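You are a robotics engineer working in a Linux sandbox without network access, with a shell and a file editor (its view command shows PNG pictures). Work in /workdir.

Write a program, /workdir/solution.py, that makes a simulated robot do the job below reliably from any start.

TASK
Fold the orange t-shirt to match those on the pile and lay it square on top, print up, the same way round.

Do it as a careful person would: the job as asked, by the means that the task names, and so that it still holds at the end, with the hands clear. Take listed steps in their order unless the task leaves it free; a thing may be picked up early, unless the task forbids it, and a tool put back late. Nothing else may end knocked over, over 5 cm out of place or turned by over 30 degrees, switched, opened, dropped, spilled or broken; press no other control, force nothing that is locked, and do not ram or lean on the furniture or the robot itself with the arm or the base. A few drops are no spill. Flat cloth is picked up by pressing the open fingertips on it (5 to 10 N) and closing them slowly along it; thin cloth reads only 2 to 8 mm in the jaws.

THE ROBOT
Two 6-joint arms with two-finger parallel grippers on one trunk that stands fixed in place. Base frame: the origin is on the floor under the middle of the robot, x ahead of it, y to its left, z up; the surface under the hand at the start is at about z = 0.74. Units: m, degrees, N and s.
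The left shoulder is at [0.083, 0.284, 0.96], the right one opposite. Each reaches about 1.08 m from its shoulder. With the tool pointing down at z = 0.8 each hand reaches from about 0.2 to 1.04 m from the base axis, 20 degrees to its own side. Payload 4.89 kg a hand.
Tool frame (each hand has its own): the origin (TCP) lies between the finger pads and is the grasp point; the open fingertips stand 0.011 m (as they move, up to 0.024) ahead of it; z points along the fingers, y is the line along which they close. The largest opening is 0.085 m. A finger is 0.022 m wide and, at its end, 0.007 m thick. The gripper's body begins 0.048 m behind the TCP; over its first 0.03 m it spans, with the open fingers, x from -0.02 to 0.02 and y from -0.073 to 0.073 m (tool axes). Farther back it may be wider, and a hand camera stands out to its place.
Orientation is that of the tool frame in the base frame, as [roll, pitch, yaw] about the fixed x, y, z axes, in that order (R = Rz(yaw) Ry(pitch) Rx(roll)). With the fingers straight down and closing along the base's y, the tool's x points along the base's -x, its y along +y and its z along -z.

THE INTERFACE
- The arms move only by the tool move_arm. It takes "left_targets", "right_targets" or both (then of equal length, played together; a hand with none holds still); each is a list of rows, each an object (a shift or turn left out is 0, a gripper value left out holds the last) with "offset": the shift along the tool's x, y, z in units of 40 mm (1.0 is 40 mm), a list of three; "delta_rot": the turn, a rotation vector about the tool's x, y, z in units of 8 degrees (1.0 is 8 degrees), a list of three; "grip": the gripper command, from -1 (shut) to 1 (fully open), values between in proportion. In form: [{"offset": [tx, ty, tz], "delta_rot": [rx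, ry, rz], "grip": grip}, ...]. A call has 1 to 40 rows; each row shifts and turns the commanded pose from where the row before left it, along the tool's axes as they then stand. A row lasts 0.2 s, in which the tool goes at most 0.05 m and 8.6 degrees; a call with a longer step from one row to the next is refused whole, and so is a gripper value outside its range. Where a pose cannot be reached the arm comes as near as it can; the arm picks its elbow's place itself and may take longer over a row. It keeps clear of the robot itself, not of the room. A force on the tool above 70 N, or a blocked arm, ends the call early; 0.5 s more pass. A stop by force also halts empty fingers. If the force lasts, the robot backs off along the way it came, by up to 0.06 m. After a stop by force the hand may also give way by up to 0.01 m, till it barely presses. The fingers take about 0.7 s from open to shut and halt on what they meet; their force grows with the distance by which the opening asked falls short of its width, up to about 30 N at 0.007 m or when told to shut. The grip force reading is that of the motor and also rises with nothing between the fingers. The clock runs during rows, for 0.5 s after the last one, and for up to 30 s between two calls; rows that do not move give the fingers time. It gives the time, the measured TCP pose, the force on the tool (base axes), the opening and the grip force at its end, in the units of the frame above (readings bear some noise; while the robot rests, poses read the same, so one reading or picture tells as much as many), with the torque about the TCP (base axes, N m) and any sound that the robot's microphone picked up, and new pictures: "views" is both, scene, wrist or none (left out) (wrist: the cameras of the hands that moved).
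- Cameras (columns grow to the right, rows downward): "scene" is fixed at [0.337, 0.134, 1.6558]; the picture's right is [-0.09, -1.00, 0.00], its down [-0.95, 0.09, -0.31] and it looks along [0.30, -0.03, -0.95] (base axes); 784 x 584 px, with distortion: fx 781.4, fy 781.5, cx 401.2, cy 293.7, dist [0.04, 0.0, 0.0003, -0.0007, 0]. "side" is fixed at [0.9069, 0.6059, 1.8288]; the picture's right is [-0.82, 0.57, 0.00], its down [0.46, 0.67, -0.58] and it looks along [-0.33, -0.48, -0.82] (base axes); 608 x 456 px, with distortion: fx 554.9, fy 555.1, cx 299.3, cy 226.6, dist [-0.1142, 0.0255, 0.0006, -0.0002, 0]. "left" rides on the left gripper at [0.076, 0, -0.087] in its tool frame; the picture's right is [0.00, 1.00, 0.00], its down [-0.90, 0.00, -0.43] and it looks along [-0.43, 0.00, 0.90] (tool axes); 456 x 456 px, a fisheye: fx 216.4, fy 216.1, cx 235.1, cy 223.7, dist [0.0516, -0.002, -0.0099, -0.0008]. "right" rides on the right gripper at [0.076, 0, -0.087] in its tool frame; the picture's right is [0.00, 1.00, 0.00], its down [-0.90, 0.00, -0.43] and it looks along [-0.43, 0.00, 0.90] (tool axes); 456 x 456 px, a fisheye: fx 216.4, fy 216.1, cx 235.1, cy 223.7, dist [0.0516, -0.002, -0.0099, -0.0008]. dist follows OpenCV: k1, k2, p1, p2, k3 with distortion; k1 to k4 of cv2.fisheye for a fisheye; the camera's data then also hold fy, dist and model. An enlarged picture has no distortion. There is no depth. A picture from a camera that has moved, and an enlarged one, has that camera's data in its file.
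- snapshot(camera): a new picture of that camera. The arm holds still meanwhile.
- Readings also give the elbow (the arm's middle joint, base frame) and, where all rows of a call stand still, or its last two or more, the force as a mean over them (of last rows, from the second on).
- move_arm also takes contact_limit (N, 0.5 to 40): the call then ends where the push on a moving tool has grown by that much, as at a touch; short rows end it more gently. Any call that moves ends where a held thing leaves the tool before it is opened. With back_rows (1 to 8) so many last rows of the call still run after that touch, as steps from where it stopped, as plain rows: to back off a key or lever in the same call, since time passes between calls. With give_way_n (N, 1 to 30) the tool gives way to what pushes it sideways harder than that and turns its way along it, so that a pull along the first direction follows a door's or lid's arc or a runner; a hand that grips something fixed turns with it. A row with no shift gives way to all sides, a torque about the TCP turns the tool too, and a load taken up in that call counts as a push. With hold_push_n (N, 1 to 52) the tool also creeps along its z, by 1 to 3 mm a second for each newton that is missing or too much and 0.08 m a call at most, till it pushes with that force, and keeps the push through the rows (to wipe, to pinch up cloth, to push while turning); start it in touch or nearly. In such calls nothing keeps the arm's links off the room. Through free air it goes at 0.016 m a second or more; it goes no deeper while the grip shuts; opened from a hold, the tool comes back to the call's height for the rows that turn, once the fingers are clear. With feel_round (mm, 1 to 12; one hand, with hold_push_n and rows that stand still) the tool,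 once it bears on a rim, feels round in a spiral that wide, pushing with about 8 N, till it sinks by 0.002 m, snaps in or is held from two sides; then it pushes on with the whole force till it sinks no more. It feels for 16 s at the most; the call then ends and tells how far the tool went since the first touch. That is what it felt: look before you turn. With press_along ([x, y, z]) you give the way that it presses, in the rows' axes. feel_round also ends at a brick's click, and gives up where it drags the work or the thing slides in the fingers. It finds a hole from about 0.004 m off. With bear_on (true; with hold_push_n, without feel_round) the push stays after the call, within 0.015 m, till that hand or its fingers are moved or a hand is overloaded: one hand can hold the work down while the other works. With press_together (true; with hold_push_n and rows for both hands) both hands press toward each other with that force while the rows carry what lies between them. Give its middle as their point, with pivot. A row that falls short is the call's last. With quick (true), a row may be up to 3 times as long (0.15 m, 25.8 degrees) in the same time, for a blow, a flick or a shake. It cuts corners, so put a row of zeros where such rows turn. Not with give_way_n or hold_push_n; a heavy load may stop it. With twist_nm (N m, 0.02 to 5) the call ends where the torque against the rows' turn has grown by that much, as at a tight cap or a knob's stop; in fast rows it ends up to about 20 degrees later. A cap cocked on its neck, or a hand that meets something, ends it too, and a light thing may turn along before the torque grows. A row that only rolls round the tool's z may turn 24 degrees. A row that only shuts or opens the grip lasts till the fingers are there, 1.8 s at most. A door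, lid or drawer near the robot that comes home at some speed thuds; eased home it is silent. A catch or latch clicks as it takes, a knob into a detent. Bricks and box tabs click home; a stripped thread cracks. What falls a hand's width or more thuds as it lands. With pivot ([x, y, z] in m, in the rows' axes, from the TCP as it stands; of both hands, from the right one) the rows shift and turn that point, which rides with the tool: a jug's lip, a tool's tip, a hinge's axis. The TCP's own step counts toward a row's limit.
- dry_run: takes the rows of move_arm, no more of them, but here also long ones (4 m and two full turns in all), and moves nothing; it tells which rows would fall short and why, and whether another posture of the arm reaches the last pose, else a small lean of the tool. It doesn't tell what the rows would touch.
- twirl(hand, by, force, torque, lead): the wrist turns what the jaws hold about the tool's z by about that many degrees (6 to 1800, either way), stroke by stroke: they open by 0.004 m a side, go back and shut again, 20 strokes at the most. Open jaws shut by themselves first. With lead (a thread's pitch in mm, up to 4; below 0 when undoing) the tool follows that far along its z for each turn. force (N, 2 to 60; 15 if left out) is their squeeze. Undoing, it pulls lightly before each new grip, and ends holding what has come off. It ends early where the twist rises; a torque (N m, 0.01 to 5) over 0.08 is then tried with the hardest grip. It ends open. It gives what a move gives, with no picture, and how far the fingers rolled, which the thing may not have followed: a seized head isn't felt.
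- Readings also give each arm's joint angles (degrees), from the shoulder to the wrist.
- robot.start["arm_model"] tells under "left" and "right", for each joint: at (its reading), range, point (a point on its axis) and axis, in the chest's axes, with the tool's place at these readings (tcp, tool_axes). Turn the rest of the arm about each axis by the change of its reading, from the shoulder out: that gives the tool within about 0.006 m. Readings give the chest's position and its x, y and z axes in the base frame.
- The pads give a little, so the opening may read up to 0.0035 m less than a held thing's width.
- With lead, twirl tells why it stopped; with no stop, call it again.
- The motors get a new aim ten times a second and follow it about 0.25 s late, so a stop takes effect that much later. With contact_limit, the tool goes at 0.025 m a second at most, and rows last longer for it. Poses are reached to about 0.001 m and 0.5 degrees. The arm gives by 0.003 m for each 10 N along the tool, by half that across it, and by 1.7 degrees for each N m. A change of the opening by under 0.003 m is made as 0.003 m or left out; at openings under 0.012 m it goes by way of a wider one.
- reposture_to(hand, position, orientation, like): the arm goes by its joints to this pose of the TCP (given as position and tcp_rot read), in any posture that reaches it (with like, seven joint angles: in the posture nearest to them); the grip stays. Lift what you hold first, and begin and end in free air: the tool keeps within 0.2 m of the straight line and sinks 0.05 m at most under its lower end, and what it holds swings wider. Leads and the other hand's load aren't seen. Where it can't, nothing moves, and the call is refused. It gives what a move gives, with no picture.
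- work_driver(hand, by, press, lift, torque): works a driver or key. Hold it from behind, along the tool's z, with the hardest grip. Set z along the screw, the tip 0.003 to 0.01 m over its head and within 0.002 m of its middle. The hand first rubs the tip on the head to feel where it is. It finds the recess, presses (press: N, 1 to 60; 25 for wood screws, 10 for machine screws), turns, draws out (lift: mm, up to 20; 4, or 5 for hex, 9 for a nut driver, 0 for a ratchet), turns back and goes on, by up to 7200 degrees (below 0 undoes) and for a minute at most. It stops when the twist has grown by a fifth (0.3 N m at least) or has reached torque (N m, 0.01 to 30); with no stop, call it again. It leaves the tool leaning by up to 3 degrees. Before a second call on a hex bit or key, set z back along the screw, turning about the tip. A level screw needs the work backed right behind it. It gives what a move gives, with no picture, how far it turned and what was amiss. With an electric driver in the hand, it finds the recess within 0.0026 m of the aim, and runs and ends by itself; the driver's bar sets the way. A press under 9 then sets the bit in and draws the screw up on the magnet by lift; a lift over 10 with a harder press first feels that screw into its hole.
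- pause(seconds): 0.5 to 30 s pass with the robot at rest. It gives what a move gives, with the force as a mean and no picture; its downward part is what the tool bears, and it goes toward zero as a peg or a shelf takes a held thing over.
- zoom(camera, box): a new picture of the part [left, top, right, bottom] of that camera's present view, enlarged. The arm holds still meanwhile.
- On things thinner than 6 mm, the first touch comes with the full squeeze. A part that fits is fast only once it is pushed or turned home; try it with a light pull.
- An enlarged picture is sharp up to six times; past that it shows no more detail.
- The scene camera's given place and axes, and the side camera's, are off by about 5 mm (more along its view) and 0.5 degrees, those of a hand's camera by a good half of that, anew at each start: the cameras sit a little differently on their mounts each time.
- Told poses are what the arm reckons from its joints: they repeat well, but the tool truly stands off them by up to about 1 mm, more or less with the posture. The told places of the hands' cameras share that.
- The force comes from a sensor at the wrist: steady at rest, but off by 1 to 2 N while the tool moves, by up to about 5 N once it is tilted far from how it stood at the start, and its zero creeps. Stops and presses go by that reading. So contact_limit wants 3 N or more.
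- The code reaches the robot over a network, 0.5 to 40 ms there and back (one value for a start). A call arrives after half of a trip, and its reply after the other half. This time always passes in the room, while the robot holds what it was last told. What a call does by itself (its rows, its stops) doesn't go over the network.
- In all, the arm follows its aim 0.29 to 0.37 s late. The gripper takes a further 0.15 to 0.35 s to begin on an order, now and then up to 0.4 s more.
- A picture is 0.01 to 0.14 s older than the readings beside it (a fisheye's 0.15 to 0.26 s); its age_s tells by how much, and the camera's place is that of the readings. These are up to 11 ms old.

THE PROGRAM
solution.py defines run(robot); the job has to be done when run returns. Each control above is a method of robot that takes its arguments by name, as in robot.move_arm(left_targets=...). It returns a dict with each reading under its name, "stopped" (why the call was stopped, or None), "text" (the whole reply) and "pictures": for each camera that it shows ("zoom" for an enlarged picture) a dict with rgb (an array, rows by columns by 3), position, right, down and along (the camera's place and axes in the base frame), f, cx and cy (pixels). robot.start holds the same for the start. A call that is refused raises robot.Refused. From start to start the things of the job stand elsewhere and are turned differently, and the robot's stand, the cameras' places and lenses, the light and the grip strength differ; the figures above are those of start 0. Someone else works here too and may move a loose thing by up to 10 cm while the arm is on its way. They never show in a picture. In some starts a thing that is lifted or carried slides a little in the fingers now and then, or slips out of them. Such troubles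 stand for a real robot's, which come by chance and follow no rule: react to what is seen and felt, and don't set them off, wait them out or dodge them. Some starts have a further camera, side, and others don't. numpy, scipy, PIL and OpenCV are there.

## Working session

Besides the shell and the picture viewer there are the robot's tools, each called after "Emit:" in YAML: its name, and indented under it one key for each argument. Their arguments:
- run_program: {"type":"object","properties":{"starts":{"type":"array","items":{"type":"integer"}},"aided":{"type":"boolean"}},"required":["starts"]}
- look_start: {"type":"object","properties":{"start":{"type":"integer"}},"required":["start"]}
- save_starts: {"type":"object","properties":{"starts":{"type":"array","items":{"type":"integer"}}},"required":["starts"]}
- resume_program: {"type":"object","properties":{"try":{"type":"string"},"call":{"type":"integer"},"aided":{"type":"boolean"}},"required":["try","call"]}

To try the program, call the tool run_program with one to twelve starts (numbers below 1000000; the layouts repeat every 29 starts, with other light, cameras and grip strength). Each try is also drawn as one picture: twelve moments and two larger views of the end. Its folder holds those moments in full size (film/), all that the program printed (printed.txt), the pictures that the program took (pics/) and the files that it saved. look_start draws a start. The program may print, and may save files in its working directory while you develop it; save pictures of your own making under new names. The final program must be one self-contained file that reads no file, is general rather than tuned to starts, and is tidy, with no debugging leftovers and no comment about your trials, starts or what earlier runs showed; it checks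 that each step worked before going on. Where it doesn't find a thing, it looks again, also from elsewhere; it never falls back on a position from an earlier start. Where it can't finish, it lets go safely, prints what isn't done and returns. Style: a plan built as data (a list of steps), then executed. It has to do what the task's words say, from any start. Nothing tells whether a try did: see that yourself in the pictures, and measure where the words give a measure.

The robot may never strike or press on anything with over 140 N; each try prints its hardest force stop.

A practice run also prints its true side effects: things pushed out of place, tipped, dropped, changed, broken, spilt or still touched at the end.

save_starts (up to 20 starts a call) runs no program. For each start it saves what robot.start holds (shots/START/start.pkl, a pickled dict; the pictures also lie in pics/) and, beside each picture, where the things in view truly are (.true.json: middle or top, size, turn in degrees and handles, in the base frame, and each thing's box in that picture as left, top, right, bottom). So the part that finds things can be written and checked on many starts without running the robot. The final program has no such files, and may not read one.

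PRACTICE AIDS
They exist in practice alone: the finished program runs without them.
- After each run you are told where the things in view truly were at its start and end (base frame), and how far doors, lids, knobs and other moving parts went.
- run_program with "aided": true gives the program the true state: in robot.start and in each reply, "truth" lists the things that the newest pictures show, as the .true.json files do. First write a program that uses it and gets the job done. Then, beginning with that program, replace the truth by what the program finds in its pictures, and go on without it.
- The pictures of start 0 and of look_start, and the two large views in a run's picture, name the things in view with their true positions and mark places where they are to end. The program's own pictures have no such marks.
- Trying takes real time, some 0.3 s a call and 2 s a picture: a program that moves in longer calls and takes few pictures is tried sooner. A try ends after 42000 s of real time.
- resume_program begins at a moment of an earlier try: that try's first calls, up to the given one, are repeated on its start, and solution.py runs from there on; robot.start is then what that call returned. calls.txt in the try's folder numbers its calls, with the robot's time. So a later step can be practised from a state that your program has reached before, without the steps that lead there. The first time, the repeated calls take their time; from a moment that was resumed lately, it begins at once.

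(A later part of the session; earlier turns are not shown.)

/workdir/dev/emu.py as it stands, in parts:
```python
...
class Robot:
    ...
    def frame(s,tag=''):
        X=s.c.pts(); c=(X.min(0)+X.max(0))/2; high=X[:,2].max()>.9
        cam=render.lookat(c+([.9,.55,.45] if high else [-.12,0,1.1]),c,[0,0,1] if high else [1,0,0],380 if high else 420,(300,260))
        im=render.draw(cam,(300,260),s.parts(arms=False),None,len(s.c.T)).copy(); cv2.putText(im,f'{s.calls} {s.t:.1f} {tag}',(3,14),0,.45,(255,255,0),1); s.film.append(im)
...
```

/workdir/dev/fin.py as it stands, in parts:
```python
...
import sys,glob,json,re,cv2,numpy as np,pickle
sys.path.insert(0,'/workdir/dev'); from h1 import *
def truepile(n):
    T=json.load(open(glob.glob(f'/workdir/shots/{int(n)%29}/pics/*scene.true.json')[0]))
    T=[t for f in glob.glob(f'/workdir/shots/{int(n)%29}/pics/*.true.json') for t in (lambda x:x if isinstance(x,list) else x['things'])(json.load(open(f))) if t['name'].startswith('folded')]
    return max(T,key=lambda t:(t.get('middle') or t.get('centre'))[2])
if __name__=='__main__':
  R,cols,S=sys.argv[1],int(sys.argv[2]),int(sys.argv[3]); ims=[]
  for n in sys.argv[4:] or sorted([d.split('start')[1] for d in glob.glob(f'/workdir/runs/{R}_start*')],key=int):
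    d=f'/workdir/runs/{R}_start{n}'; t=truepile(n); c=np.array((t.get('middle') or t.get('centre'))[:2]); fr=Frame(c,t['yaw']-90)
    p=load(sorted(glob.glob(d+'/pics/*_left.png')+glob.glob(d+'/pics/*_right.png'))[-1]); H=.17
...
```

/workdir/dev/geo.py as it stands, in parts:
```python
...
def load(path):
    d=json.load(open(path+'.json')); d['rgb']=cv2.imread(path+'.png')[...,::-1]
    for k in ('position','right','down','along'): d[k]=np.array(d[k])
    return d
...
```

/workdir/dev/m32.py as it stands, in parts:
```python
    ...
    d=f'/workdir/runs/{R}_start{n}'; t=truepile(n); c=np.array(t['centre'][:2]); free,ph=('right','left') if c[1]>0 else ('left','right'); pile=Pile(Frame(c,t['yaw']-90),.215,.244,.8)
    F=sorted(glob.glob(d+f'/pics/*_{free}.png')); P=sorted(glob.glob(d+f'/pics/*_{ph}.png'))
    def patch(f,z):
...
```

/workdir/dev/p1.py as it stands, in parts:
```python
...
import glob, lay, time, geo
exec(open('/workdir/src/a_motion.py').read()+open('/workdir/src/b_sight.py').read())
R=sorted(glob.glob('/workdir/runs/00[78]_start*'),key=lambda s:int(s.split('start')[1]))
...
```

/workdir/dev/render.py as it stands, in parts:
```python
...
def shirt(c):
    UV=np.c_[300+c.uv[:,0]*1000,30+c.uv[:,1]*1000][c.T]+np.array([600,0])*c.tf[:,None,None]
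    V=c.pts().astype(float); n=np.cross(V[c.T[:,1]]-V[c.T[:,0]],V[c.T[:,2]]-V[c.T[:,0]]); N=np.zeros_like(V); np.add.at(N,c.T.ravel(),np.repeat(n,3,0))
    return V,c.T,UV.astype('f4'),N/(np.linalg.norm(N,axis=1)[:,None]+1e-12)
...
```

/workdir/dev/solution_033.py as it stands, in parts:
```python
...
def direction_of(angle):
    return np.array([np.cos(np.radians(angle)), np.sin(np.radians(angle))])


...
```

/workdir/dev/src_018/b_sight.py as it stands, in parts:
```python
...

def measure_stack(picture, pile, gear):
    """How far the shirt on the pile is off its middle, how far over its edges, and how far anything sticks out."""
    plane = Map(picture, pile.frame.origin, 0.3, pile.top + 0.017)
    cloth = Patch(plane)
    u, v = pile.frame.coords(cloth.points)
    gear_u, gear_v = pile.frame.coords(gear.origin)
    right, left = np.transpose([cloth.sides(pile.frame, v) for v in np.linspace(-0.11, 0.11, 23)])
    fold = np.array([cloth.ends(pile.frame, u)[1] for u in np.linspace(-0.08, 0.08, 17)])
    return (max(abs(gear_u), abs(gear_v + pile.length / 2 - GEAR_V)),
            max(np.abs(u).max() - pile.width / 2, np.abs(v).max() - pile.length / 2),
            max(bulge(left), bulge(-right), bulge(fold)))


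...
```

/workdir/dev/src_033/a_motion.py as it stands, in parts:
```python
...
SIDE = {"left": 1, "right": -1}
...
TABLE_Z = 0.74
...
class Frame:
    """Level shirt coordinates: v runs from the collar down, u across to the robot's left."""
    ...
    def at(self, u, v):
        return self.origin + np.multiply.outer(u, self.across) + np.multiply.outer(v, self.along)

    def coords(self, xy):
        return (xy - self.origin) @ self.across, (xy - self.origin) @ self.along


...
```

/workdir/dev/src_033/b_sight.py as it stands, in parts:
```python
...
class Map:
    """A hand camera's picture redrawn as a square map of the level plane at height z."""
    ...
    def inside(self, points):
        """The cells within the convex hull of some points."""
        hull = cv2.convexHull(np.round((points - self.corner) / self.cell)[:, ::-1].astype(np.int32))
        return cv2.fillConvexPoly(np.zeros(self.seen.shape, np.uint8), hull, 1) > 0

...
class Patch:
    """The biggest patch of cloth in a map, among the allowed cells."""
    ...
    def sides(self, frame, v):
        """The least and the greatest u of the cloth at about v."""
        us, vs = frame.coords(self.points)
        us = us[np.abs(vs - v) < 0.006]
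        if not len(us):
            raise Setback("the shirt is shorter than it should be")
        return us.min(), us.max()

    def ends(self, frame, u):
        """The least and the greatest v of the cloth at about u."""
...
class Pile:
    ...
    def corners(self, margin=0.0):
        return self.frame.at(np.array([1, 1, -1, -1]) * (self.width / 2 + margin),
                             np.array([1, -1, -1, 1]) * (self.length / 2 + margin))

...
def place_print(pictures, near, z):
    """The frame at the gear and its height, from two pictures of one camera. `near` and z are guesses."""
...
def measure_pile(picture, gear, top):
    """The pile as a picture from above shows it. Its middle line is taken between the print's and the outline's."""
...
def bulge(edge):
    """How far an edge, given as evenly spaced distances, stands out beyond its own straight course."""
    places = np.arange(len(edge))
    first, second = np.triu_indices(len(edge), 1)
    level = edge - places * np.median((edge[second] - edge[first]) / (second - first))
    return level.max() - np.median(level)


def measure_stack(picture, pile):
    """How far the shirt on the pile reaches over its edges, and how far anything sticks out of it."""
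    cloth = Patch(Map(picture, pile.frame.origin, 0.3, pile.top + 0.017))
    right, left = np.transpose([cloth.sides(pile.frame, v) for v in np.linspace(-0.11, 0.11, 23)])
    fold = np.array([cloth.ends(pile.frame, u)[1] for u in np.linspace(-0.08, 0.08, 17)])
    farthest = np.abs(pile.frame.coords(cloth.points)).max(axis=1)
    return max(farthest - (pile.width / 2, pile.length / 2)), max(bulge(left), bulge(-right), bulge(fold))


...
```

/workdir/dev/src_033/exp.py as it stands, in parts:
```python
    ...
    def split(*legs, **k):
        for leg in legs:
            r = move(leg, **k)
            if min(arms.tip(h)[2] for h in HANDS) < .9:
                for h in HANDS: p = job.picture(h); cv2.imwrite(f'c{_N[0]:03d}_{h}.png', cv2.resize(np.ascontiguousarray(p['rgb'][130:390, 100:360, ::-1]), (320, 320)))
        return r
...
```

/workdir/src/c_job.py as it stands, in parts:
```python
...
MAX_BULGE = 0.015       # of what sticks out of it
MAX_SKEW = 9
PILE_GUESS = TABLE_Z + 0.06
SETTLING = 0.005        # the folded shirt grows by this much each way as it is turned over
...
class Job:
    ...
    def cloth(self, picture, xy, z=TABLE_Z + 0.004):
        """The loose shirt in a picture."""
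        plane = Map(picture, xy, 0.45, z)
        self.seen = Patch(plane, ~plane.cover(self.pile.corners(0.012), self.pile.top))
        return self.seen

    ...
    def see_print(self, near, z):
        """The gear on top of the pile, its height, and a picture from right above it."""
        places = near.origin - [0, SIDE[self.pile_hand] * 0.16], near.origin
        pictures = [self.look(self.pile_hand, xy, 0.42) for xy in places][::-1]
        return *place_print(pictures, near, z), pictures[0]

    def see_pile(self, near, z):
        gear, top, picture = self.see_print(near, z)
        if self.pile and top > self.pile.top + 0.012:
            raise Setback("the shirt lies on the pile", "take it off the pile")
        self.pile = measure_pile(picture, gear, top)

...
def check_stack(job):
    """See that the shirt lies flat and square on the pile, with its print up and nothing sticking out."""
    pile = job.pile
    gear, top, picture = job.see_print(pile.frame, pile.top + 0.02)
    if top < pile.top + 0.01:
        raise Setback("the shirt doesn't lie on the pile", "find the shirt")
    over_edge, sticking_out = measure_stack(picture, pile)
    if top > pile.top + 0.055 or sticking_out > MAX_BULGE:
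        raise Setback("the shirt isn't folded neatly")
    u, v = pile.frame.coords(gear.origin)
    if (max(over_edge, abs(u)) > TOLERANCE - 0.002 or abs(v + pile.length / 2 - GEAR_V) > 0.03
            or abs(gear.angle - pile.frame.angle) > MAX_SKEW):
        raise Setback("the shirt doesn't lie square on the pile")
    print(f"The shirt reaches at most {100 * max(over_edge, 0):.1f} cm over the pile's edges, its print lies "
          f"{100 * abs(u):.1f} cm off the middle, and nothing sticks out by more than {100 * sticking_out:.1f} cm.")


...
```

```bash
cd /workdir; cat src/a_motion.py
```

```text
"""Fold the loose t-shirt like those on the pile and lay it square on top of them.

The shirt is hung from a tip, spread, laid flat with its print down, folded at the
sides and at the hem, and turned over onto the pile. PLAN, at the end, lists the steps.
Units are metres and degrees, in the base frame.
"""
from collections import Counter
from contextlib import suppress
from dataclasses import dataclass, replace
from typing import Callable, NamedTuple, Optional

import cv2
import numpy as np
from scipy import ndimage
from scipy.spatial.transform import Rotation

HANDS = ("left", "right")
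SIDE = {"left": 1, "right": -1}
OTHER = {"left": "right", "right": "left"}
TABLE_Z = 0.74


class Setback(Exception):
    """A step didn't work. `resume` names the step to go on from, if not the usual one."""

    def __init__(self, what, resume=None):
        super().__init__(what)
        self.resume = resume


class Miss(Setback):
    """A pinch caught nothing, so the cloth lies as it lay."""


def unit(vector):
    return np.asarray(vector, float) / np.linalg.norm(vector)


def heading(direction):
    return np.degrees(np.arctan2(direction[1], direction[0]))


def direction_of(angle):
    return np.array([np.cos(np.radians(angle)), np.sin(np.radians(angle))])


@dataclass(frozen=True)
class Frame:
    """Level shirt coordinates: v runs from the collar down, u across to the robot's left."""

    origin: np.ndarray
    angle: float

    @property
    def along(self):
        return direction_of(self.angle)

    @property
    def across(self):
        return direction_of(self.angle + np.copysign(90, self.along[0]))

    def at(self, u, v):
        return self.origin + np.multiply.outer(u, self.across) + np.multiply.outer(v, self.along)

    def coords(self, xy):
        return (xy - self.origin) @ self.across, (xy - self.origin) @ self.along


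# ---------------------------------------------------------------- the arms

FULL_OPENING = 0.085
CAMERA_IN_TOOL = np.array([0.076, 0, -0.087])
MAX_STRETCH = 0.806     # of upper arm and forearm together, with a little to spare
MAX_LEAN = 80
ROW_SHIFT, ROW_TURN = 0.048, 8.4
ROWS_PER_CALL = 16


class Goal(NamedTuple):
    """Where a hand is to be at the end of a leg; what is None stays as it is."""

    position: Optional[np.ndarray] = None
    rotation: Optional[Rotation] = None
    opening: Optional[float] = None


def arm_base(hand):
    return np.array([0.06, SIDE[hand] * 0.42, 0.96])


def in_reach(hand, position, rotation):
    fingers = rotation.apply([0, 0, 1])
    wrist = position - 0.242 * fingers - arm_base(hand)
    offset = np.degrees(np.arcsin(min(1, 0.134 / np.hypot(*wrist[:2]))))
    out = np.append(direction_of(heading(wrist) + SIDE[hand] * offset), 0)
    forearm_end = wrist - 0.0997 * unit(np.cross(fingers, [-out[1], out[0], 0]))
    return np.hypot(forearm_end @ out, forearm_end[2]) <= MAX_STRETCH


def pointing_down(yaw):
    return Rotation.from_euler("xyz", [180, 0, 180 + yaw], degrees=True)


def leaned(rotation, angle, towards):
    """The rotation, turned so that the fingers point `angle` towards a level direction."""
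    axis = np.array([towards[1], -towards[0], 0])
    return Rotation.from_rotvec(np.radians(angle) * axis) * rotation


def lean_and_yaw(rotation):
    """A rotation as its lean (x and y of a level rotation vector) and its yaw. `posed` undoes this."""
    x, y, z = rotation.apply([0, 0, 1])
    lean = np.degrees(np.arctan2(np.hypot(x, y), -z)) * np.array([y, -x]) / (np.hypot(x, y) + 1e-12)
    upright = Rotation.from_rotvec([*lean, 0], degrees=True).inv() * rotation
    return np.append(lean, heading(upright.apply([-1, 0, 0])))


def posed(angles):
    return Rotation.from_rotvec([*angles[:2], 0], degrees=True) * pointing_down(angles[2])


def closing_yaw(direction, near=0.0):
    """The yaw that shuts the jaws along a level line: of the two, the one nearer to `near`."""
    return (heading(direction) - near) % 180 - 90 + near


def fingertip(opening):
    """How far the fingertips stand ahead of the TCP."""
    return np.interp(opening, [0, 0.02, 0.04, 0.06, 0.085], [0.0242, 0.0243, 0.0228, 0.019, 0.011])


def lowest_part(rotation, opening):
    """How far the hand reaches down below its TCP."""
    corners = np.array([[0.011, opening / 2 + 0.007, fingertip(opening)], [0.02, 0.073, -0.048]])
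    up = rotation.inv().apply([0, 0, 1])
    return max(*(corners[:, :2] @ np.abs(up[:2]) - corners[:, 2] * up[2]), 0.025 - CAMERA_IN_TOOL @ up)


def holding(hand, xy, z, rotation, floor=TABLE_Z):
    """The goal that has the fingertips at a place, leaning out as far as the reach asks."""
    outward = unit(xy - arm_base(hand)[:2])
    for lean in range(0, MAX_LEAN + 1, 2):
        turned = leaned(rotation, lean, outward)
        position = np.append(xy, z) - turned.apply([0, 0, fingertip(0)])
        position[2] = max(position[2], floor + 0.003 + lowest_part(turned, 0.03))
        if in_reach(hand, position, turned):
            return Goal(position, turned)
    return None


def touching(xy, z, rotation, opening):
    """The goal that has the fingertips over a place and the hand's lowest part at height z."""
    position = np.append(xy, 0) - rotation.apply([0, 0, fingertip(opening)])
    position[2] = z + lowest_part(rotation, opening)
    return Goal(position, rotation, opening)


def parked(hand):
    return Goal(np.array([0.45, SIDE[hand] * 0.52, 1.15]), pointing_down(0), FULL_OPENING)


def viewing(hand, xy, height):
    """The goal that has the hand's camera over a place, leaning out as far as the reach asks."""
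    outward = unit(xy - arm_base(hand)[:2])
    for lean in range(0, MAX_LEAN + 1, 3):
        tilt = leaned(Rotation.identity(), lean, outward)
        rotation = tilt * pointing_down(0)
        position = np.append(xy, TABLE_Z) + tilt.apply([0, 0, height]) - rotation.apply(CAMERA_IN_TOOL)
        if in_reach(hand, position, rotation):
            return Goal(position, rotation, FULL_OPENING)
    return None


class Arms:
    """Moves the hands through goals in the base frame."""

    def __init__(self, robot):
        self.robot = robot
        self.reading = robot.start
        self.aim = {hand: self.measured(hand) for hand in HANDS}

    def measured(self, hand):
        rotation = Rotation.from_euler("xyz", self.reading[hand + "_tcp_rot"], degrees=True)
        return Goal(np.array(self.reading[hand + "_position"], float), rotation)

    def tip(self, hand):
        return self.aim[hand].position + self.aim[hand].rotation.apply([0, 0, fingertip(0)])

    def span(self):
        return np.linalg.norm(self.tip("left") - self.tip("right"))

    def opening(self, hand):
        return self.reading[hand + "_gripper_width"]

    def shifted(self, hand, shift):
        """A goal shifted by that much, or by as much of it as the reach allows."""
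        position, rotation, _ = self.aim[hand]
        parts = (part for part in np.linspace(1, 0, 11) if in_reach(hand, position + part * shift, rotation))
        return Goal(position + next(parts, 0) * shift)

    def slid(self, hand, shift):
        """A goal with the fingertips shifted on the level, leaning out further if the reach asks."""
        position, rotation, _ = self.aim[hand]
        tip, floor = self.tip(hand), position[2] - lowest_part(rotation, 0.03) - 0.003
        return holding(hand, tip[:2] + shift, tip[2] + 0.002, rotation, floor) or Goal()

    def raised(self, hand, height):
        """A goal that much higher, drawn back along the fingers where the reach asks."""
        position, rotation, _ = self.aim[hand]
        position = position + [0, 0, height]
        inward = unit(arm_base(hand) - position) * [1, 1, 0]
        for _ in range(30):
            if in_reach(hand, position, rotation):
                break
            position = position + 0.005 * inward
        return Goal(position)

    def rows(self, legs):
        """Each hand's rows for the legs, and the goals at which they end. No wrist turns through its back."""
        hands = [hand for hand in HANDS if any(hand in leg for leg in legs)]
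        rows = {hand: [] for hand in hands}
        now = {hand: self.aim[hand] for hand in hands}
        for leg in legs:
            moves, count = {}, leg.get("rows", 1)
            for hand in hands:
                goal = leg.get(hand, Goal())
                if goal is None:
                    raise Setback(f"the {hand} hand can't reach where it has to go")
                start, turned, _ = now[hand]
                shift = np.zeros(3) if goal.position is None else goal.position - start
                turn = np.zeros(3) if goal.rotation is None else lean_and_yaw(goal.rotation) - lean_and_yaw(turned)
                moves[hand] = shift, turn, goal.opening
                size = max(np.linalg.norm(shift) / ROW_SHIFT, (np.hypot(*turn[:2]) + abs(turn[2])) / ROW_TURN)
                count = max(count, int(np.ceil(size / leg.get("pace", 1) - 1e-6)))
            for hand, (shift, turn, opening) in moves.items():
                start, turned, _ = now[hand]
                angles = lean_and_yaw(turned)
                for done in range(1, count + 1):
                    following = posed(angles + turn * done / count)
                    row = {"offset": (turned.inv().apply(shift) / count / 0.04).round(9).tolist(),
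                           "delta_rot": ((turned.inv() * following).as_rotvec(degrees=True) / 8).round(9).tolist()}
                    if opening is not None:
                        row["grip"] = 2 * opening / FULL_OPENING - 1
                    rows[hand].append(row)
                    turned = following
                now[hand] = Goal(start + shift, turned)
        return rows, now

    def move(self, *legs, **options):
        """Play legs, each {hand: Goal}, with "rows" (at least so many) and "pace" (up to 3).

        Tells whether a contact_limit ended the move; any other stop is a setback.
        """
        rows, ends = self.rows(legs)
        if any(leg.get("pace", 1) > 1 for leg in legs):
            options["quick"] = True
        count = len(next(iter(rows.values())))
        size = int(np.ceil(count / np.ceil(count / ROWS_PER_CALL)))
        for first in range(0, count, size):
            targets = {hand + "_targets": rows[hand][first:first + size] for hand in rows}
            try:
                self.reading = self.robot.move_arm(**targets, **options)
                stop = self.reading["stopped"]
            except self.robot.Refused as refusal:
                self.reading = self.robot.pause(seconds=0.5)
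                stop = f"a move was refused: {refusal}"
            if stop:
                self.aim.update({hand: self.measured(hand) for hand in rows})
                if "contact_limit" in options and "force" in stop:
                    return True
                raise Setback(stop)
        self.check_arrival(ends)
        return False

    def check_arrival(self, ends):
        """Take the goals as the new aims, as far as the hands have got to them."""
        short = []
        for hand, end in ends.items():
            there = self.measured(hand)
            shift = np.linalg.norm(there.position - end.position)
            turn = np.degrees((there.rotation.inv() * end.rotation).magnitude())
            if shift > 0.015 or turn > 3:
                self.aim[hand] = there
            else:
                in_the_air = end.position[2] > TABLE_Z + 0.1
                self.aim[hand] = end._replace(position=there.position) if in_the_air else end
            if shift > 0.04 or turn > 12:
                short.append(hand)
        if short:
            raise Setback(f"the {' and the '.join(short)} hand fell short")

    def check_grip(self, hands, trouble=Setback):
        empty = [hand for hand in hands if self.opening(hand) < 0.0004]
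        if empty:
            raise trouble(f"no cloth in the {' and the '.join(empty)} hand")

    def park(self, hands=HANDS):
        """Take the hands up and out to their sides, open."""
        self.move({hand: self.raised(hand, max(0, 0.92 - self.tip(hand)[2])) for hand in hands},
                  {**{hand: parked(hand) for hand in hands}, "pace": 2})


@dataclass
class Bite:
    """A pinch: where the jaws meet, the yaws that will do, how much cloth lies there, and the most lean."""

    point: np.ndarray
    yaws: tuple
    opening: float = 0.035
    thickness: float = 0.0
    floor: float = TABLE_Z
    max_lean: int = 45


def bite_goal(hand, bite):
    """The goal with both open fingertips on the cloth, leaning about their line if need be; None if out of reach."""
    for yaw, lean in sorted(((yaw, lean) for yaw in bite.yaws for lean in range(0, bite.max_lean + 1, 3)),
                            key=lambda pair: pair[1] + 0.25 * abs(pair[0] - bite.yaws[0])):
        towards = direction_of(yaw)
        towards *= np.sign(towards @ (bite.point - arm_base(hand)[:2]))
        rotation = leaned(pointing_down(yaw), lean, towards)
        goal = touching(bite.point, bite.floor + bite.thickness, rotation, bite.opening)
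        if in_reach(hand, goal.position + [0, 0, 0.01], rotation):
            return goal
    return None


def pinch(arms, bites, aside=None):
    """Press the open fingertips on the cloth and shut them along it. Gives the upright rotations to carry it with.

    `aside` has a goal for the other hand, if that has to go out of the way.
    """
    goals = {hand: bite_goal(hand, bite) for hand, bite in bites.items()}
    if not all(goals.values()):
        raise Setback("the cloth lies out of reach")

    def above(height):
        return {hand: goal._replace(position=goal.position - goal.rotation.apply([0, 0, height]))
                for hand, goal in goals.items()}

    arms.move({**above(0.11), **(aside or {}), "pace": 2})
    arms.move(above(0.015), goals, {hand: Goal() for hand in goals},
              {hand: Goal(opening=0.013 + 2 * bites[hand].thickness) for hand in goals})
    grown = {hand: fingertip(0) - fingertip(bite.opening) for hand, bite in bites.items()}
    arms.move({hand: Goal(goals[hand].position + [0, 0, grown[hand] + 0.0005], opening=0) for hand in goals},
              {hand: Goal(opening=0) for hand in goals})
    arms.check_grip(goals, Miss)
    return {hand: pointing_down(lean_and_yaw(goal.rotation)[2]) for hand, goal in goals.items()}


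def pinch_alone(arms, hand, bite):
    return pinch(arms, {hand: bite}, {OTHER[hand]: parked(OTHER[hand])})


def let_go(arms, hands, onward=None):
    """Open the jaws and draw them up.

    `onward` gives each hand a level direction: jaws that shut along it first stroke the pinched edge down that way.
    """
    jaws = {hand: arms.aim[hand].rotation.apply([0, 1, 0])[:2] for hand in hands}
    strokers = [hand for hand in onward or () if abs(jaws[hand] @ onward[hand]) > 0.6]
    legs = [{hand: Goal(opening=0.022 if hand in strokers else 0.04) for hand in hands}]
    if strokers:
        legs += [{}, {hand: arms.slid(hand, 0.04 * onward[hand]) for hand in strokers}]
    arms.move(*legs)
    arms.move({hand: arms.raised(hand, 0.09)._replace(opening=0.04) for hand in hands})
```

```bash
cd /workdir; cat > dev/chk.py <<'E'
import sys; sys.path.insert(0,'/workdir/dev')
from fin import *
f=lambda x:' '.join('%3.0f'%(1e3*y) for y in np.ravel(x))
def finals(R):
  for n in sorted([d.split('start')[1] for d in glob.glob(f'/workdir/runs/{R}_start*')],key=int):
    d=f'/workdir/runs/{R}_start{n}'; t=truepile(n); c=np.array(t['centre'][:2]); free,ph=('right','left') if c[1]>0 else ('left','right')
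    F=sorted(glob.glob(d+f'/pics/*_{free}.png')); P=sorted(glob.glob(d+f'/pics/*_{ph}.png'))
    i=[j for j,f in enumerate(P) if f>F[-1].replace(free,'zzz')][0]; fr=Frame(c,t['yaw']-90)
    try: g,top=place_print([load(P[i-1]),load(P[i-2])],Frame(np.array(load(P[i-1])['position'][:2]),fr.angle),.8)
    except Setback as e: print(n,e); continue
    pile=measure_pile(load(P[i-1]),g,top); pics=[load(P[i+1]),load(P[i])]
    gear,z=place_print(pics,pile.frame,top+.02)
    yield n,pile,pics,gear,z
if __name__=='__main__':
 for R in sys.argv[1:]:
  for n,pile,pics,gear,z in finals(R):
    out=[]
    for p in pics:
        out.append(f(measure_stack(p,pile)))
        cl=Patch(Map(p,pile.frame.origin,.3,pile.top+.017)); u,v=gear.coords(cl.points)
        out.append('hw '+f([-u.min(),u.max()]))
        pl=cl.plane; cam=np.array(p['position']); C=pile.corners()
        foot=cam[:2]+(C-cam[:2])*(cam[2]-pl.z)/(cam[2]-TABLE_Z)
        ins=pl.inside(np.vstack([C,foot])); out.append('sil '+f([ndimage.distance_transform_edt(~ins)[cl.mask].max()*pl.cell])+' |')
    print(n,*out,'rise',f(z-pile.top),'skew %.0f'%(gear.angle-pile.frame.angle))
E
python3 dev/chk.py 019 032 033
```

```text
Traceback (most recent call last):
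  File "/workdir/dev/chk.py", line 16, in <module>
    for n,pile,pics,gear,z in finals(R):
                              ~~~~~~^^^
  File "/workdir/dev/chk.py", line 8, in finals
    i=[j for j,f in enumerate(P) if f>F[-1].replace(free,'zzz')][0]; fr=Frame(c,t['yaw']-90)
      ~~~~~~~~~~~~~~~~~~~~~~~~~~~~~~~~~~~~~~~~~~~~~~~~~~~~~~~~~~^^^
IndexError: list index out of range
```

```bash
cd /workdir; python3 dev/chk.py 032 033; ls runs/019_start100/pics | tail; ls runs | cut -d_ -f1 | uniq -c
```

```text
112  22   4 hw 119 116 sil  20 |  27   4 hw 124 124 sil  25 | rise  26 skew 1
113  14   2 hw 116 113 sil  13 |  15   2 hw 119 114 sil  15 | rise  26 skew 0
114  15   5 hw 100 124 sil  14 |  14   2 hw 101 139 sil  14 | rise  26 skew -5
115  21   3 hw 121 117 sil  20 |  23   4 hw 123 123 sil  22 | rise  22 skew 1
116  10   5 hw 110 117 sil   9 |   8   5 hw 108 119 sil   6 | rise  22 skew 0
117  16   4 hw 119 107 sil  16 |  20   5 hw 119 117 sil  20 | rise  28 skew -1
118  18  10 hw 126 110 sil  18 |  12   8 hw 128 104 sil   8 | rise  26 skew 2
119  10   4 hw 109 116 sil  10 |  11   2 hw 106 124 sil   6 | rise  20 skew 0
120  11   3 hw 102 129 sil  10 |  14   3 hw 105 130 sil  13 | rise  28 skew -4
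121  14   2 hw 110 112 sil  13 |  13   2 hw 112 123 sil  13 | rise  26 skew -0
122  22  13 hw 129 101 sil  22 |  24   8 hw 131 104 sil  16 | rise  28 skew -4
123  10   4 hw 110 115 sil  10 |  18   8 hw 118 120 sil  17 | rise  31 skew -0
124  15   6 hw 111 112 sil  14 |  17   5 hw 121 114 sil   8 | rise  34 skew 0
125  15   5 hw 103 125 sil  14 |  16   6 hw 105 130 sil  15 | rise  31 skew -7
126  14   6 hw 111 127 sil  13 |  25   7 hw 122 129 sil  24 | rise  32 skew -2
127  11   2 hw 112 102 sil  12 |  11   4 hw 109 101 sil  12 | rise  31 skew 3
128  11   2 hw 108 106 sil  11 |  14   4 hw 112 107 sil  14 | rise  28 skew 1
129  11   2 hw 108  98 sil  11 |  12   4 hw 119 102 sil  12 | rise  33 skew 0
130  16   3 hw 125 106 sil  16 |  15   4 hw 129 104 sil  15 | rise  28 skew 1
131  12  10 hw 121 104 sil  12 |  12  11 hw 128 101 sil  11 | rise  28 skew 4
132  19   9 hw 118 128 sil  19 |  35  11 hw 121 144 sil  26 | rise  31 skew -6
133   8   2 hw 116 105 sil   8 |  10   6 hw 122 108 sil  10 | rise  22 skew 3
134  12   5 hw 111 104 sil  12 |  20   6 hw 119 117 sil  20 | rise  31 skew -3
135   7   7 hw 120 104 sil   8 |  10   7 hw 121 109 sil  10 | rise  26 skew 0
      1 003
     12 004
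     12 005
     12 006
     12 007
     12 008
     12 009
     12 010
     12 011
     12 012
     12 013
     12 014
     12 015
     12 016
     12 017
     12 018
     12 019
      1 020
      1 021
      1 022
      1 023
      1 024
      1 025
      1 026
      1 027
      1 028
     12 029
     12 030
     12 031
     12 032
     12 033ls: cannot access 'runs/019_start100/pics': No such file or directory
```

```bash
cd /workdir; cat > dev/chk2.py <<'E'
import sys; sys.path.insert(0,'/workdir/dev')
from chk import *
for R in sys.argv[1:]:
  for n,pile,pics,gear,z in finals(R):
    out=[]
    for p in pics:
        cl=Patch(Map(p,pile.frame.origin,.3,pile.top+.017)); fr=Frame(pile.frame.origin,gear.angle)
        S=np.array([cl.sides(fr,v) for v in np.linspace(-.1,.1,21)]); r,l=-S[:,0],S[:,1]
        out.append('dev '+f([r.max()-np.median(r),l.max()-np.median(l)])+' p25 '+f([r.max()-np.percentile(r,25),l.max()-np.percentile(l,25)]))
        pl=cl.plane; hull=pl.inside(cl.points); D=ndimage.distance_transform_edt(hull)*pl.cell
        u,v=fr.coords(pl.xy); gap=hull&~cl.mask
        out.append('notch '+f([D[gap&(abs(u)>.085)].max(),D[gap&(abs(u)<=.085)].max()])+' |')
    print(n,*out)
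E
python3 dev/chk2.py 032 033; python3 dev/chk2.py 031 2>&1 | tail -13
```

```text
112 dev   9   5 p25  15   6 notch   6   8 | dev   8   6 p25  12  11 notch   6   8 |
113 dev   7   6 p25  10   9 notch   6  10 | dev   6   6 p25   9  12 notch   6  10 |
114 dev   1  11 p25   3  14 notch   9  10 | dev   2  12 p25   3  20 notch   4  12 |
115 dev   7   5 p25  14   6 notch   4  10 | dev   6   6 p25   9  10 notch   8  10 |
116 dev   8   5 p25   9   7 notch   6  11 | dev   5   4 p25   7   7 notch   7  11 |
117 dev  12   9 p25  21  11 notch  10   8 | dev   9  12 p25  14  13 notch   8  10 |
118 dev  10   5 p25  16   7 notch   6   8 | dev   9   3 p25  16   4 notch   9   8 |
119 dev   6   5 p25   7   6 notch   6   6 | dev   4   7 p25   4  11 notch   6   8 |
120 dev   1   9 p25   2  15 notch   6   9 | dev   2  12 p25   5  18 notch   6  10 |
121 dev   4   2 p25   7   3 notch   4  13 | dev   4   9 p25   6  14 notch   4  13 |
122 dev  13   2 p25  19   3 notch  10   9 | dev  14   5 p25  20   8 notch  10  10 |
123 dev   5   3 p25  10   4 notch   6   6 | dev  11   7 p25  13  11 notch   7   7 |
124 dev   2   8 p25   4  10 notch   6   9 | dev   7   8 p25   9  11 notch   9  11 |
125 dev   5   6 p25   7  11 notch   6  10 | dev   4  13 p25   6  18 notch  10   8 |
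126 dev   5   6 p25   7  10 notch   6   8 | dev   8   7 p25  11  12 notch   8   8 |
127 dev   3   7 p25   9   8 notch   6   8 | dev   5   3 p25   8   4 notch   8   8 |
128 dev   2   1 p25   5   4 notch   6  10 | dev   7   4 p25   8   6 notch   6   8 |
129 dev   4   2 p25  10   4 notch   4  10 | dev   9   3 p25  13   4 notch   4  10 |
130 dev   7   5 p25  10   9 notch   6  10 | dev   8   7 p25  10  11 notch  10  10 |
131 dev   8   8 p25  16   9 notch  10  10 | dev  15   2 p25  17   3 notch  12  10 |
132 dev   7  20 p25  10  31 notch  14  12 | dev   5  28 p25   9  36 notch  13  12 |
133 dev   6   3 p25  11   3 notch   6   7 | dev  10   3 p25  13   6 notch   9   8 |
134 dev   7   4 p25   8   6 notch   6  12 | dev  11  11 p25  12  15 notch  10  11 |
135 dev   7   5 p25  11   7 notch  12   8 | dev   5   8 p25   9  12 notch  18   8 |
Traceback (most recent call last):
  File "/workdir/dev/chk2.py", line 4, in <module>
    for n,pile,pics,gear,z in finals(R):
                              ~~~~~~^^^
  File "/workdir/dev/chk.py", line 8, in finals
    i=[j for j,f in enumerate(P) if f>F[-1].replace(free,'zzz')][0]; fr=Frame(c,t['yaw']-90)
      ~~~~~~~~~~~~~~~~~~~~~~~~~~~~~~~~~~~~~~~~~~~~~~~~~~~~~~~~~~^^^
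IndexError: list index out of range
```

```bash
cd /workdir; diff dev/solution_032.py dev/solution_033.py; python3 - <<'E'
import sys; sys.path.insert(0,'/workdir/dev')
from fin import *
for n in (125,126,130,132,135,124,131,134): 
    t=truepile(n); fr=Frame(np.zeros(2),t['yaw']-90); print(n,t['centre'],'image right = robot',"left" if direction_of(fr.angle+90)[1]>0 else "right")
E
cat dev/build.py; cat dev/go.py | head -40
```

```text
1010c1010
<     top, bottom = shirt.at(out * (half + 0.01), 0.14), shirt.at(out * half, 0.45)
---
>     top, bottom = shirt.at(out * (half + 0.007), 0.14), shirt.at(out * half, 0.45)
1167a1168
>     end = np.mean([cloth.ends(shirt, side * job.span / 2)[1] for side in (1, -1)])
1170,1171c1171
<         u = SIDE[hand] * job.span / 2
<         point = shirt.at(u, cloth.ends(shirt, u)[1] - 0.015)
---
>         point = shirt.at(SIDE[hand] * job.span / 2, end - 0.015)
125 [0.687, -0.28, 0.792] image right = robot right
126 [0.78, -0.391, 0.792] image right = robot right
130 [0.775, -0.397, 0.792] image right = robot right
132 [0.602, -0.209, 0.792] image right = robot right
135 [0.684, 0.288, 0.792] image right = robot left
124 [0.741, -0.305, 0.792] image right = robot right
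131 [0.739, -0.34, 0.792] image right = robot right
134 [0.657, -0.391, 0.792] image right = robot right
"""build.py OUT 'dict of start->variant' [extra files]"""
import sys,pickle,os
def source(variants,extra=()):
    K={}
    for n,v in variants.items():
        if n=='*': K[n]=v; continue
        st=pickle.load(open(f'/workdir/shots/{n}/start.pkl','rb')); k=str(round(float(st['pictures']['scene']['position'][0]),4)); assert k not in K; K[k]={**variants.get('*',{}),**v}
    return ''.join(open(f'/workdir/src/{f}.py').read() for f in ('a_motion','b_sight','c_job',*extra,'z_dev'))+f'KEYS={K!r}\n'
if __name__=='__main__': open('/workdir/solution.py','w').write(source(eval(sys.argv[1]),sys.argv[2:]))
"""go.py 'variant' start[:paramset] ... : whole program in the emulator"""
import sys,os; sys.path.insert(0,'/workdir/dev'); os.environ['OMP_NUM_THREADS']='1'
import numpy as np, cv2, emu, build, shutil, io, contextlib
P=[dict(B=1e-5,mu=0.3,mut=0.35),dict(B=6e-6,mu=0.45,mut=0.5,drag=2.5),dict(B=2e-5,mu=0.5,mut=0.6),dict(B=3.5e-6,mu=0.45,mut=0.5,drag=2.5,damp=1.0)]
def job(a):
    n,k,*x=a.split(':'); n,k=int(n),int(k); d=f'/tmp/e/{n}_{k}'+''.join(x).replace('=','').replace(',','_'); shutil.rmtree(d,True); os.makedirs(d); os.chdir(d)
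    V={**eval(sys.argv[1]),**eval(f'dict({"".join(x)})')}; r=emu.Robot(n,aided=True,params=P[k],heap=20); g={}; o=io.StringIO()
    with contextlib.redirect_stdout(o):
        exec(build.source({'*':V},V.get('extra',())),g); g['run'](r)
    X=r.c.pts()[:,:2]-r.pl[-1]['centre'][:2]; L=X@emu.Rz(r.pl[-1]['yaw'])[:2,:2]; r.frame('end'); r.sheet(d+'/film.jpg',6)
    return f'{a} awake {r.awake:.0f} t {r.t:.0f} box {np.r_[L.min(0),L.max(0)].round(3)}\n'+o.getvalue()
if __name__=='__main__':
    import multiprocessing as mp
    with mp.Pool(2) as p:
        for x in p.imap(job,sys.argv[2:]): print(x,flush=True)
```

View /workdir/view/m033.jpg

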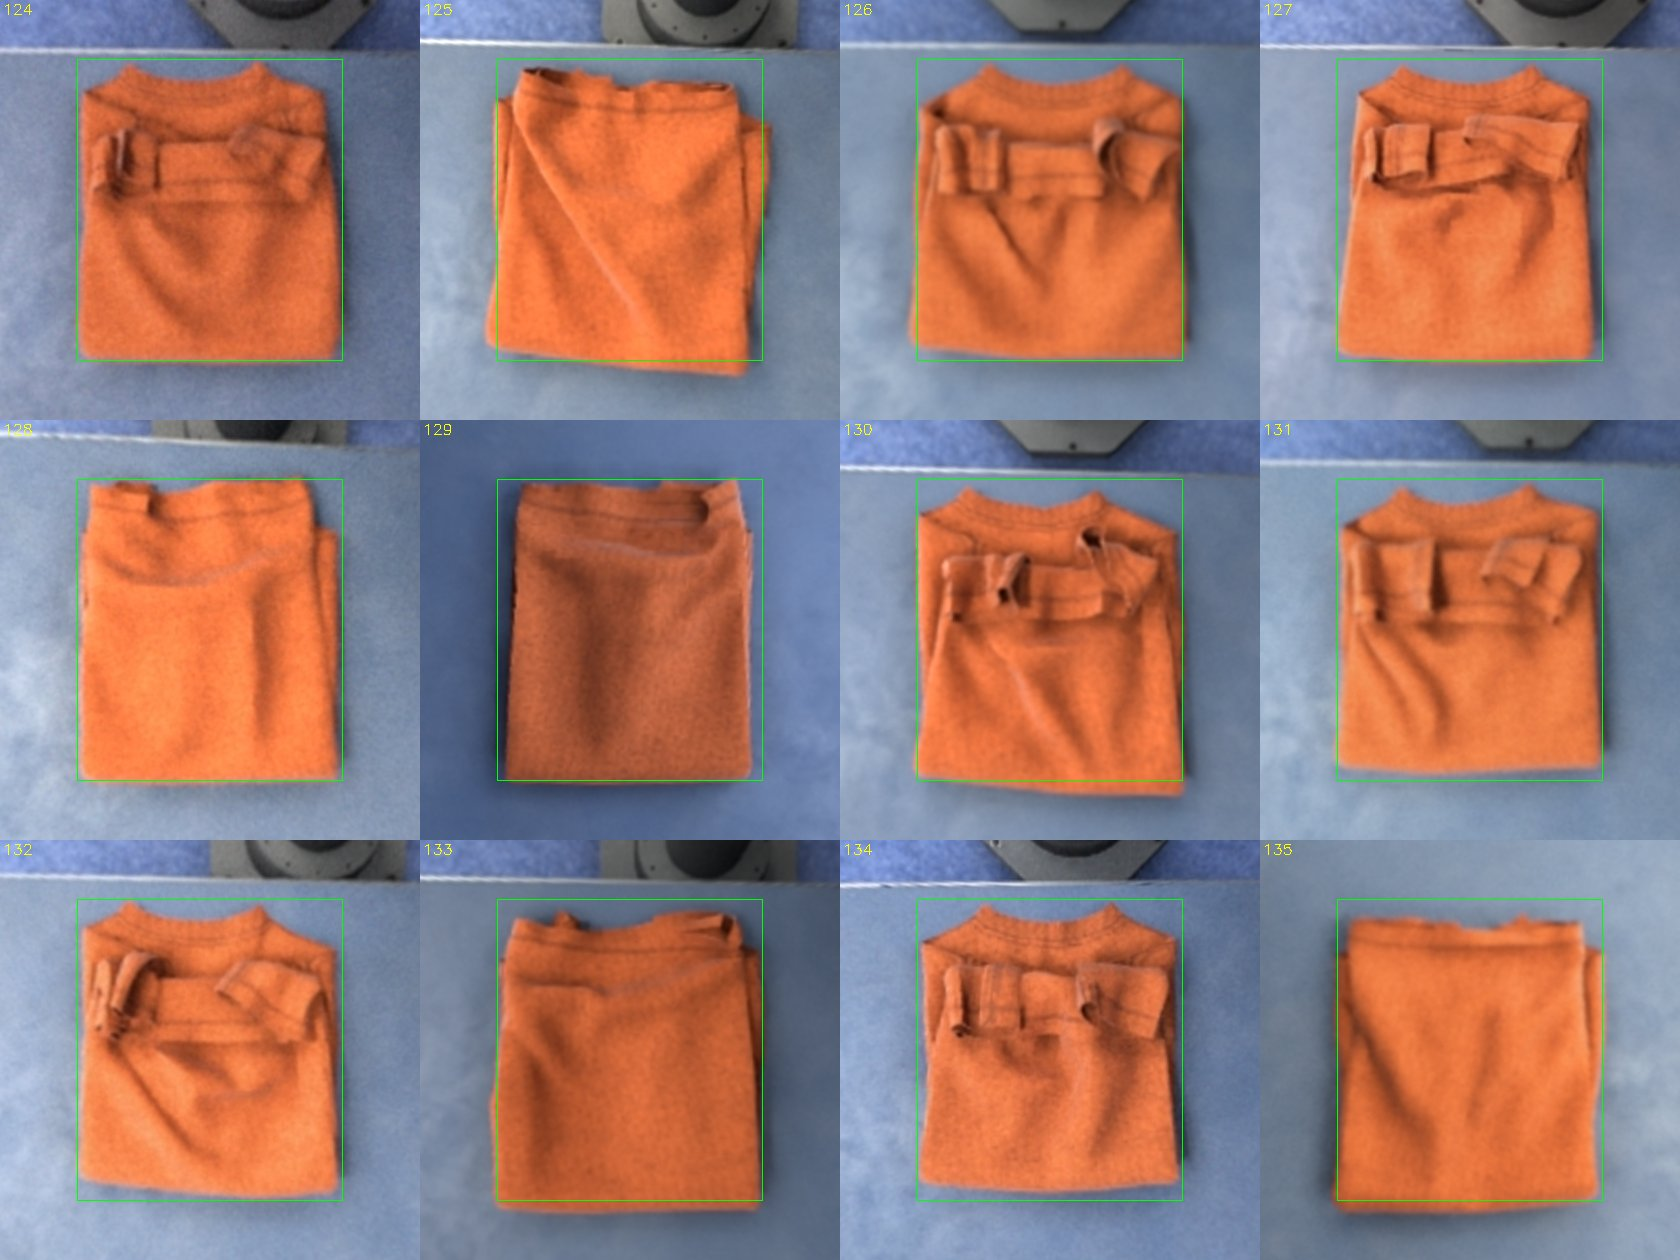

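```bash
cd /workdir; python3 - <<'E'
import re
def sub(f,a,b):
    s=open(f).read(); assert s.count(a)==1,(f,a,s.count(a)); open(f,'w').write(s.replace(a,b))
B,C='src/b_sight.py','src/c_job.py'
sub(C,"""    end = np.mean([cloth.ends(shirt, side * job.span / 2)[1] for side in (1, -1)])
""","")
sub(C,"""        point = shirt.at(SIDE[hand] * job.span / 2, end - 0.015)
""","""        u = SIDE[hand] * job.span / 2
        point = shirt.at(u, cloth.ends(shirt, u)[1] - 0.015)
""")
sub(B,'''    """How far an edge, given as evenly spaced distances, stands out beyond its own straight course."""''',
'''    """How far an edge, given as evenly spaced distances, stands out beyond their median or its own straight course."""''')
sub(B,"    return level.max() - np.median(level)\n","    return max(course.max() - np.median(course) for course in (edge, level))\n")
sub(B,"def measure_stack(picture, pile):","def measure_stack(picture, pile, gear):")
sub(B,"""    right, left = np.transpose([cloth.sides(pile.frame, v) for v in np.linspace(-0.11, 0.11, 23)])
    fold = np.array([cloth.ends(pile.frame, u)[1] for u in np.linspace(-0.08, 0.08, 17)])
""","""    shirt = Frame(pile.frame.origin, gear.angle)
    right, left = np.transpose([cloth.sides(shirt, v) for v in np.linspace(-0.1, 0.1, 21)])
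    fold = np.array([cloth.ends(shirt, u)[1] for u in np.linspace(-0.08, 0.08, 17)])
""")
sub(C,'''"""The gear on top of the pile, its height, and a picture from right above it."""''','''"""The gear on top of the pile, its height, and two pictures: from right above it and aslant."""''')
sub(C,"return *place_print(pictures, near, z), pictures[0]","return *place_print(pictures, near, z), pictures")
sub(C,"        gear, top, picture = self.see_print(near, z)","        gear, top, (above, _) = self.see_print(near, z)")
sub(C,"self.pile = measure_pile(picture, gear, top)","self.pile = measure_pile(above, gear, top)")
sub(C,"    gear, top, picture = job.see_print(pile.frame, pile.top + 0.02)","    gear, top, (above, aslant) = job.see_print(pile.frame, pile.top + 0.02)")
sub(C,"""    over_edge, sticking_out = measure_stack(picture, pile)
""","""    over_edge, sticking_out = measure_stack(above, pile, gear)
    sticking_out = max(sticking_out, measure_stack(aslant, pile, gear)[1] - PILE_SIDE)
""")
sub(C,"MAX_SKEW = 9\n","PILE_SIDE = 0.005       # what the pile's own side adds to that, seen aslant\nMAX_SKEW = 9\n")
E
cat src/a_motion.py src/b_sight.py src/c_job.py > dev/solution_034.py; awk 'length>120' dev/solution_034.py; python3 -m pyflakes dev/solution_034.py 2>&1 | head; diff dev/solution_033.py dev/solution_034.py
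sed -i 's/measure_stack(p,pile)/measure_stack(p,pile,gear)/' dev/chk.py; python3 dev/chk.py 032 033 | awk '{print $1,$2,$3,$10,$11}'
python3 - <<'E'
import sys; sys.path.insert(0,'/workdir/dev')
from chk import *
print(open('runs/033_start131/printed.txt').read())
for n,pile,pics,gear,z in finals('033'):
    if n=='131':
        P=sorted(glob.glob('runs/033_start131/pics/*_right.png')); print([p[-13:-10] for p in P])
        for a,b in zip(P,P[1:]):
            try:
                pp=[load(b),load(a)]; g,z=place_print(pp,pile.frame,.82)
                print(a[-13:],f(z-pile.top),[f(measure_stack(p,pile,g)) for p in pp])
            except Setback: pass
E
```

```text
python3.13: No module named pyflakes
616c616
<     """How far an edge, given as evenly spaced distances, stands out beyond its own straight course."""
---
>     """How far an edge, given as evenly spaced distances, stands out beyond their median or its own straight course."""
620c620
<     return level.max() - np.median(level)
---
>     return max(course.max() - np.median(course) for course in (edge, level))
623c623
< def measure_stack(picture, pile):
---
> def measure_stack(picture, pile, gear):
626,627c626,628
<     right, left = np.transpose([cloth.sides(pile.frame, v) for v in np.linspace(-0.11, 0.11, 23)])
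<     fold = np.array([cloth.ends(pile.frame, u)[1] for u in np.linspace(-0.08, 0.08, 17)])
---
>     shirt = Frame(pile.frame.origin, gear.angle)
>     right, left = np.transpose([cloth.sides(shirt, v) for v in np.linspace(-0.1, 0.1, 21)])
>     fold = np.array([cloth.ends(shirt, u)[1] for u in np.linspace(-0.08, 0.08, 17)])
657a659
> PILE_SIDE = 0.005       # what the pile's own side adds to that, seen aslant
712c714
<         """The gear on top of the pile, its height, and a picture from right above it."""
---
>         """The gear on top of the pile, its height, and two pictures: from right above it and aslant."""
715c717
<         return *place_print(pictures, near, z), pictures[0]
---
>         return *place_print(pictures, near, z), pictures
718c720
<         gear, top, picture = self.see_print(near, z)
---
>         gear, top, (above, _) = self.see_print(near, z)
721c723
<         self.pile = measure_pile(picture, gear, top)
---
>         self.pile = measure_pile(above, gear, top)
1168d1169
<     end = np.mean([cloth.ends(shirt, side * job.span / 2)[1] for side in (1, -1)])
1171c1172,1173
<         point = shirt.at(SIDE[hand] * job.span / 2, end - 0.015)
---
>         u = SIDE[hand] * job.span / 2
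>         point = shirt.at(u, cloth.ends(shirt, u)[1] - 0.015)
1209c1211
<     gear, top, picture = job.see_print(pile.frame, pile.top + 0.02)
---
>     gear, top, (above, aslant) = job.see_print(pile.frame, pile.top + 0.02)
1212c1214,1215
<     over_edge, sticking_out = measure_stack(picture, pile)
---
>     over_edge, sticking_out = measure_stack(above, pile, gear)
>     sticking_out = max(sticking_out, measure_stack(aslant, pile, gear)[1] - PILE_SIDE)
112 22 9 27 8
113 14 7 15 6
114 15 11 14 12
115 21 7 23 6
116 10 8 8 5
117 16 12 20 12
118 18 10 12 9
119 10 6 11 7
120 11 9 14 12
121 14 4 13 9
122 22 13 24 14
123 10 5 18 11
124 15 8 17 8
125 15 6 16 13
126 14 6 25 8
127 11 7 11 5
128 11 3 14 7
129 11 4 12 9
130 16 7 15 8
131 12 10 12 15
132 19 20 35 28
133 8 6 10 10
134 12 7 20 11
135 7 8 10 11
Couldn't check the pile: the shirt isn't folded neatly.
Couldn't see that the hem lies open: the shirt hasn't come open.
Couldn't see that the hem lies open: the shirt hasn't come open.
The shirt reaches at most 1.2 cm over the pile's edges, its print lies 1.1 cm off the middle, and nothing sticks out by more than 0.9 cm.
The shirt is folded and lies on the pile.

['000', '003', '005', '008', '023', '098', '100', '131', '134', '151', '153', '157', '169', '205', '241', '315', '318', '345', '347']
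003_right.png  -5 ['  9   8', ' 18   4']
005_right.png  -0 [' -4   5', '  9   8']
008_right.png  -1 [' 45  59', ' -4  18']
023_right.png  -1 ['  9  20', ' 45  59']
098_right.png  -0 [' -5   4', '  9   8']
100_right.png  19 [' 19  10', ' -5   4']
131_right.png  25 [' 26  13', ' 19   7']
134_right.png  34 ['  9   5', ' 26  14']
151_right.png  -1 [' -5   4', '  9   8']
153_right.png  -5 [' 10   5', ' -5   4']
157_right.png  -2 [' 46  57', ' 10  14']
241_right.png  -4 ['  8  20', ' 45  57']
315_right.png   2 [' -4   4', '  8   8']
318_right.png  16 [' 12  12', ' -4   3']
345_right.png  29 [' 12  10', ' 12  15']
```

```bash
cd /workdir; python3 - <<'E'
import sys; sys.path.insert(0,'/workdir/dev')
from chk import *
ims=[]
for n,pile,pics,gear,z in finals('033'):
    if n=='131':
        pp=[load(f'runs/033_start131/pics/{k}_right.png') for k in (134,131)]; g,z=place_print(pp,pile.frame,.82)
        for p in pp:
            m=Map(p,pile.frame.origin,.18,.817,.0007); ims.append(m.rgb[::-1,::-1,::-1].clip(0,255).astype('u1'))
            cl=Patch(Map(p,pile.frame.origin,.3,pile.top+.017)); fr=Frame(pile.frame.origin,g.angle)
            S=np.array([cl.sides(fr,v) for v in np.linspace(-.11,.11,23)]); print(f(-S[:,0]));print(f(S[:,1])); print(f([bulge(-S[:,0]),bulge(S[:,1])]),g.angle-pile.frame.angle)
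cv2.imwrite('view/a.jpg',np.hstack(ims))
E
sed -i 's/np.linspace(-0.1, 0.1, 21)/np.linspace(-0.11, 0.11, 23)/' src/b_sight.py; python3 dev/chk.py 032 033 | awk '{printf "%s: %s %s | ",$1,$3,$11}'
```

```text
107 129 132 133 133 133 132 129 127 127 128 130 133 131 126 122 113 108 103  99  96  95  87
103 108 108 109 109 110 111 112 112 112 112 113 115 116 116 117 118 119 122 124 124 121 111
 13  12 7.5
 97 119 122 123 125 126 125 124 123 123 124 124 125 124 122 116 111 108 104 101  97  97  92
101 104 104 107 107 108 109 112 113 113 113 113 113 114 115 117 118 119 120 119 118 117 107
  9   7 7.5
112: 11 11 | 113: 7 8 | 114: 12 13 | 115: 8 7 | 116: 8 5 | 117: 14 13 | 118: 11 12 | 119: 6 7 | 120: 11 13 | 121: 5 9 | 122: 14 14 | 123: 6 11 | 124: 8 9 | 125: 6 14 | 126: 6 8 | 127: 7 5 | 128: 3 7 | 129: 5 9 | 130: 7 8 | 131: 11 15 | 132: 23 29 | 133: 7 10 | 134: 7 11 | 135: 7 8 | 
```

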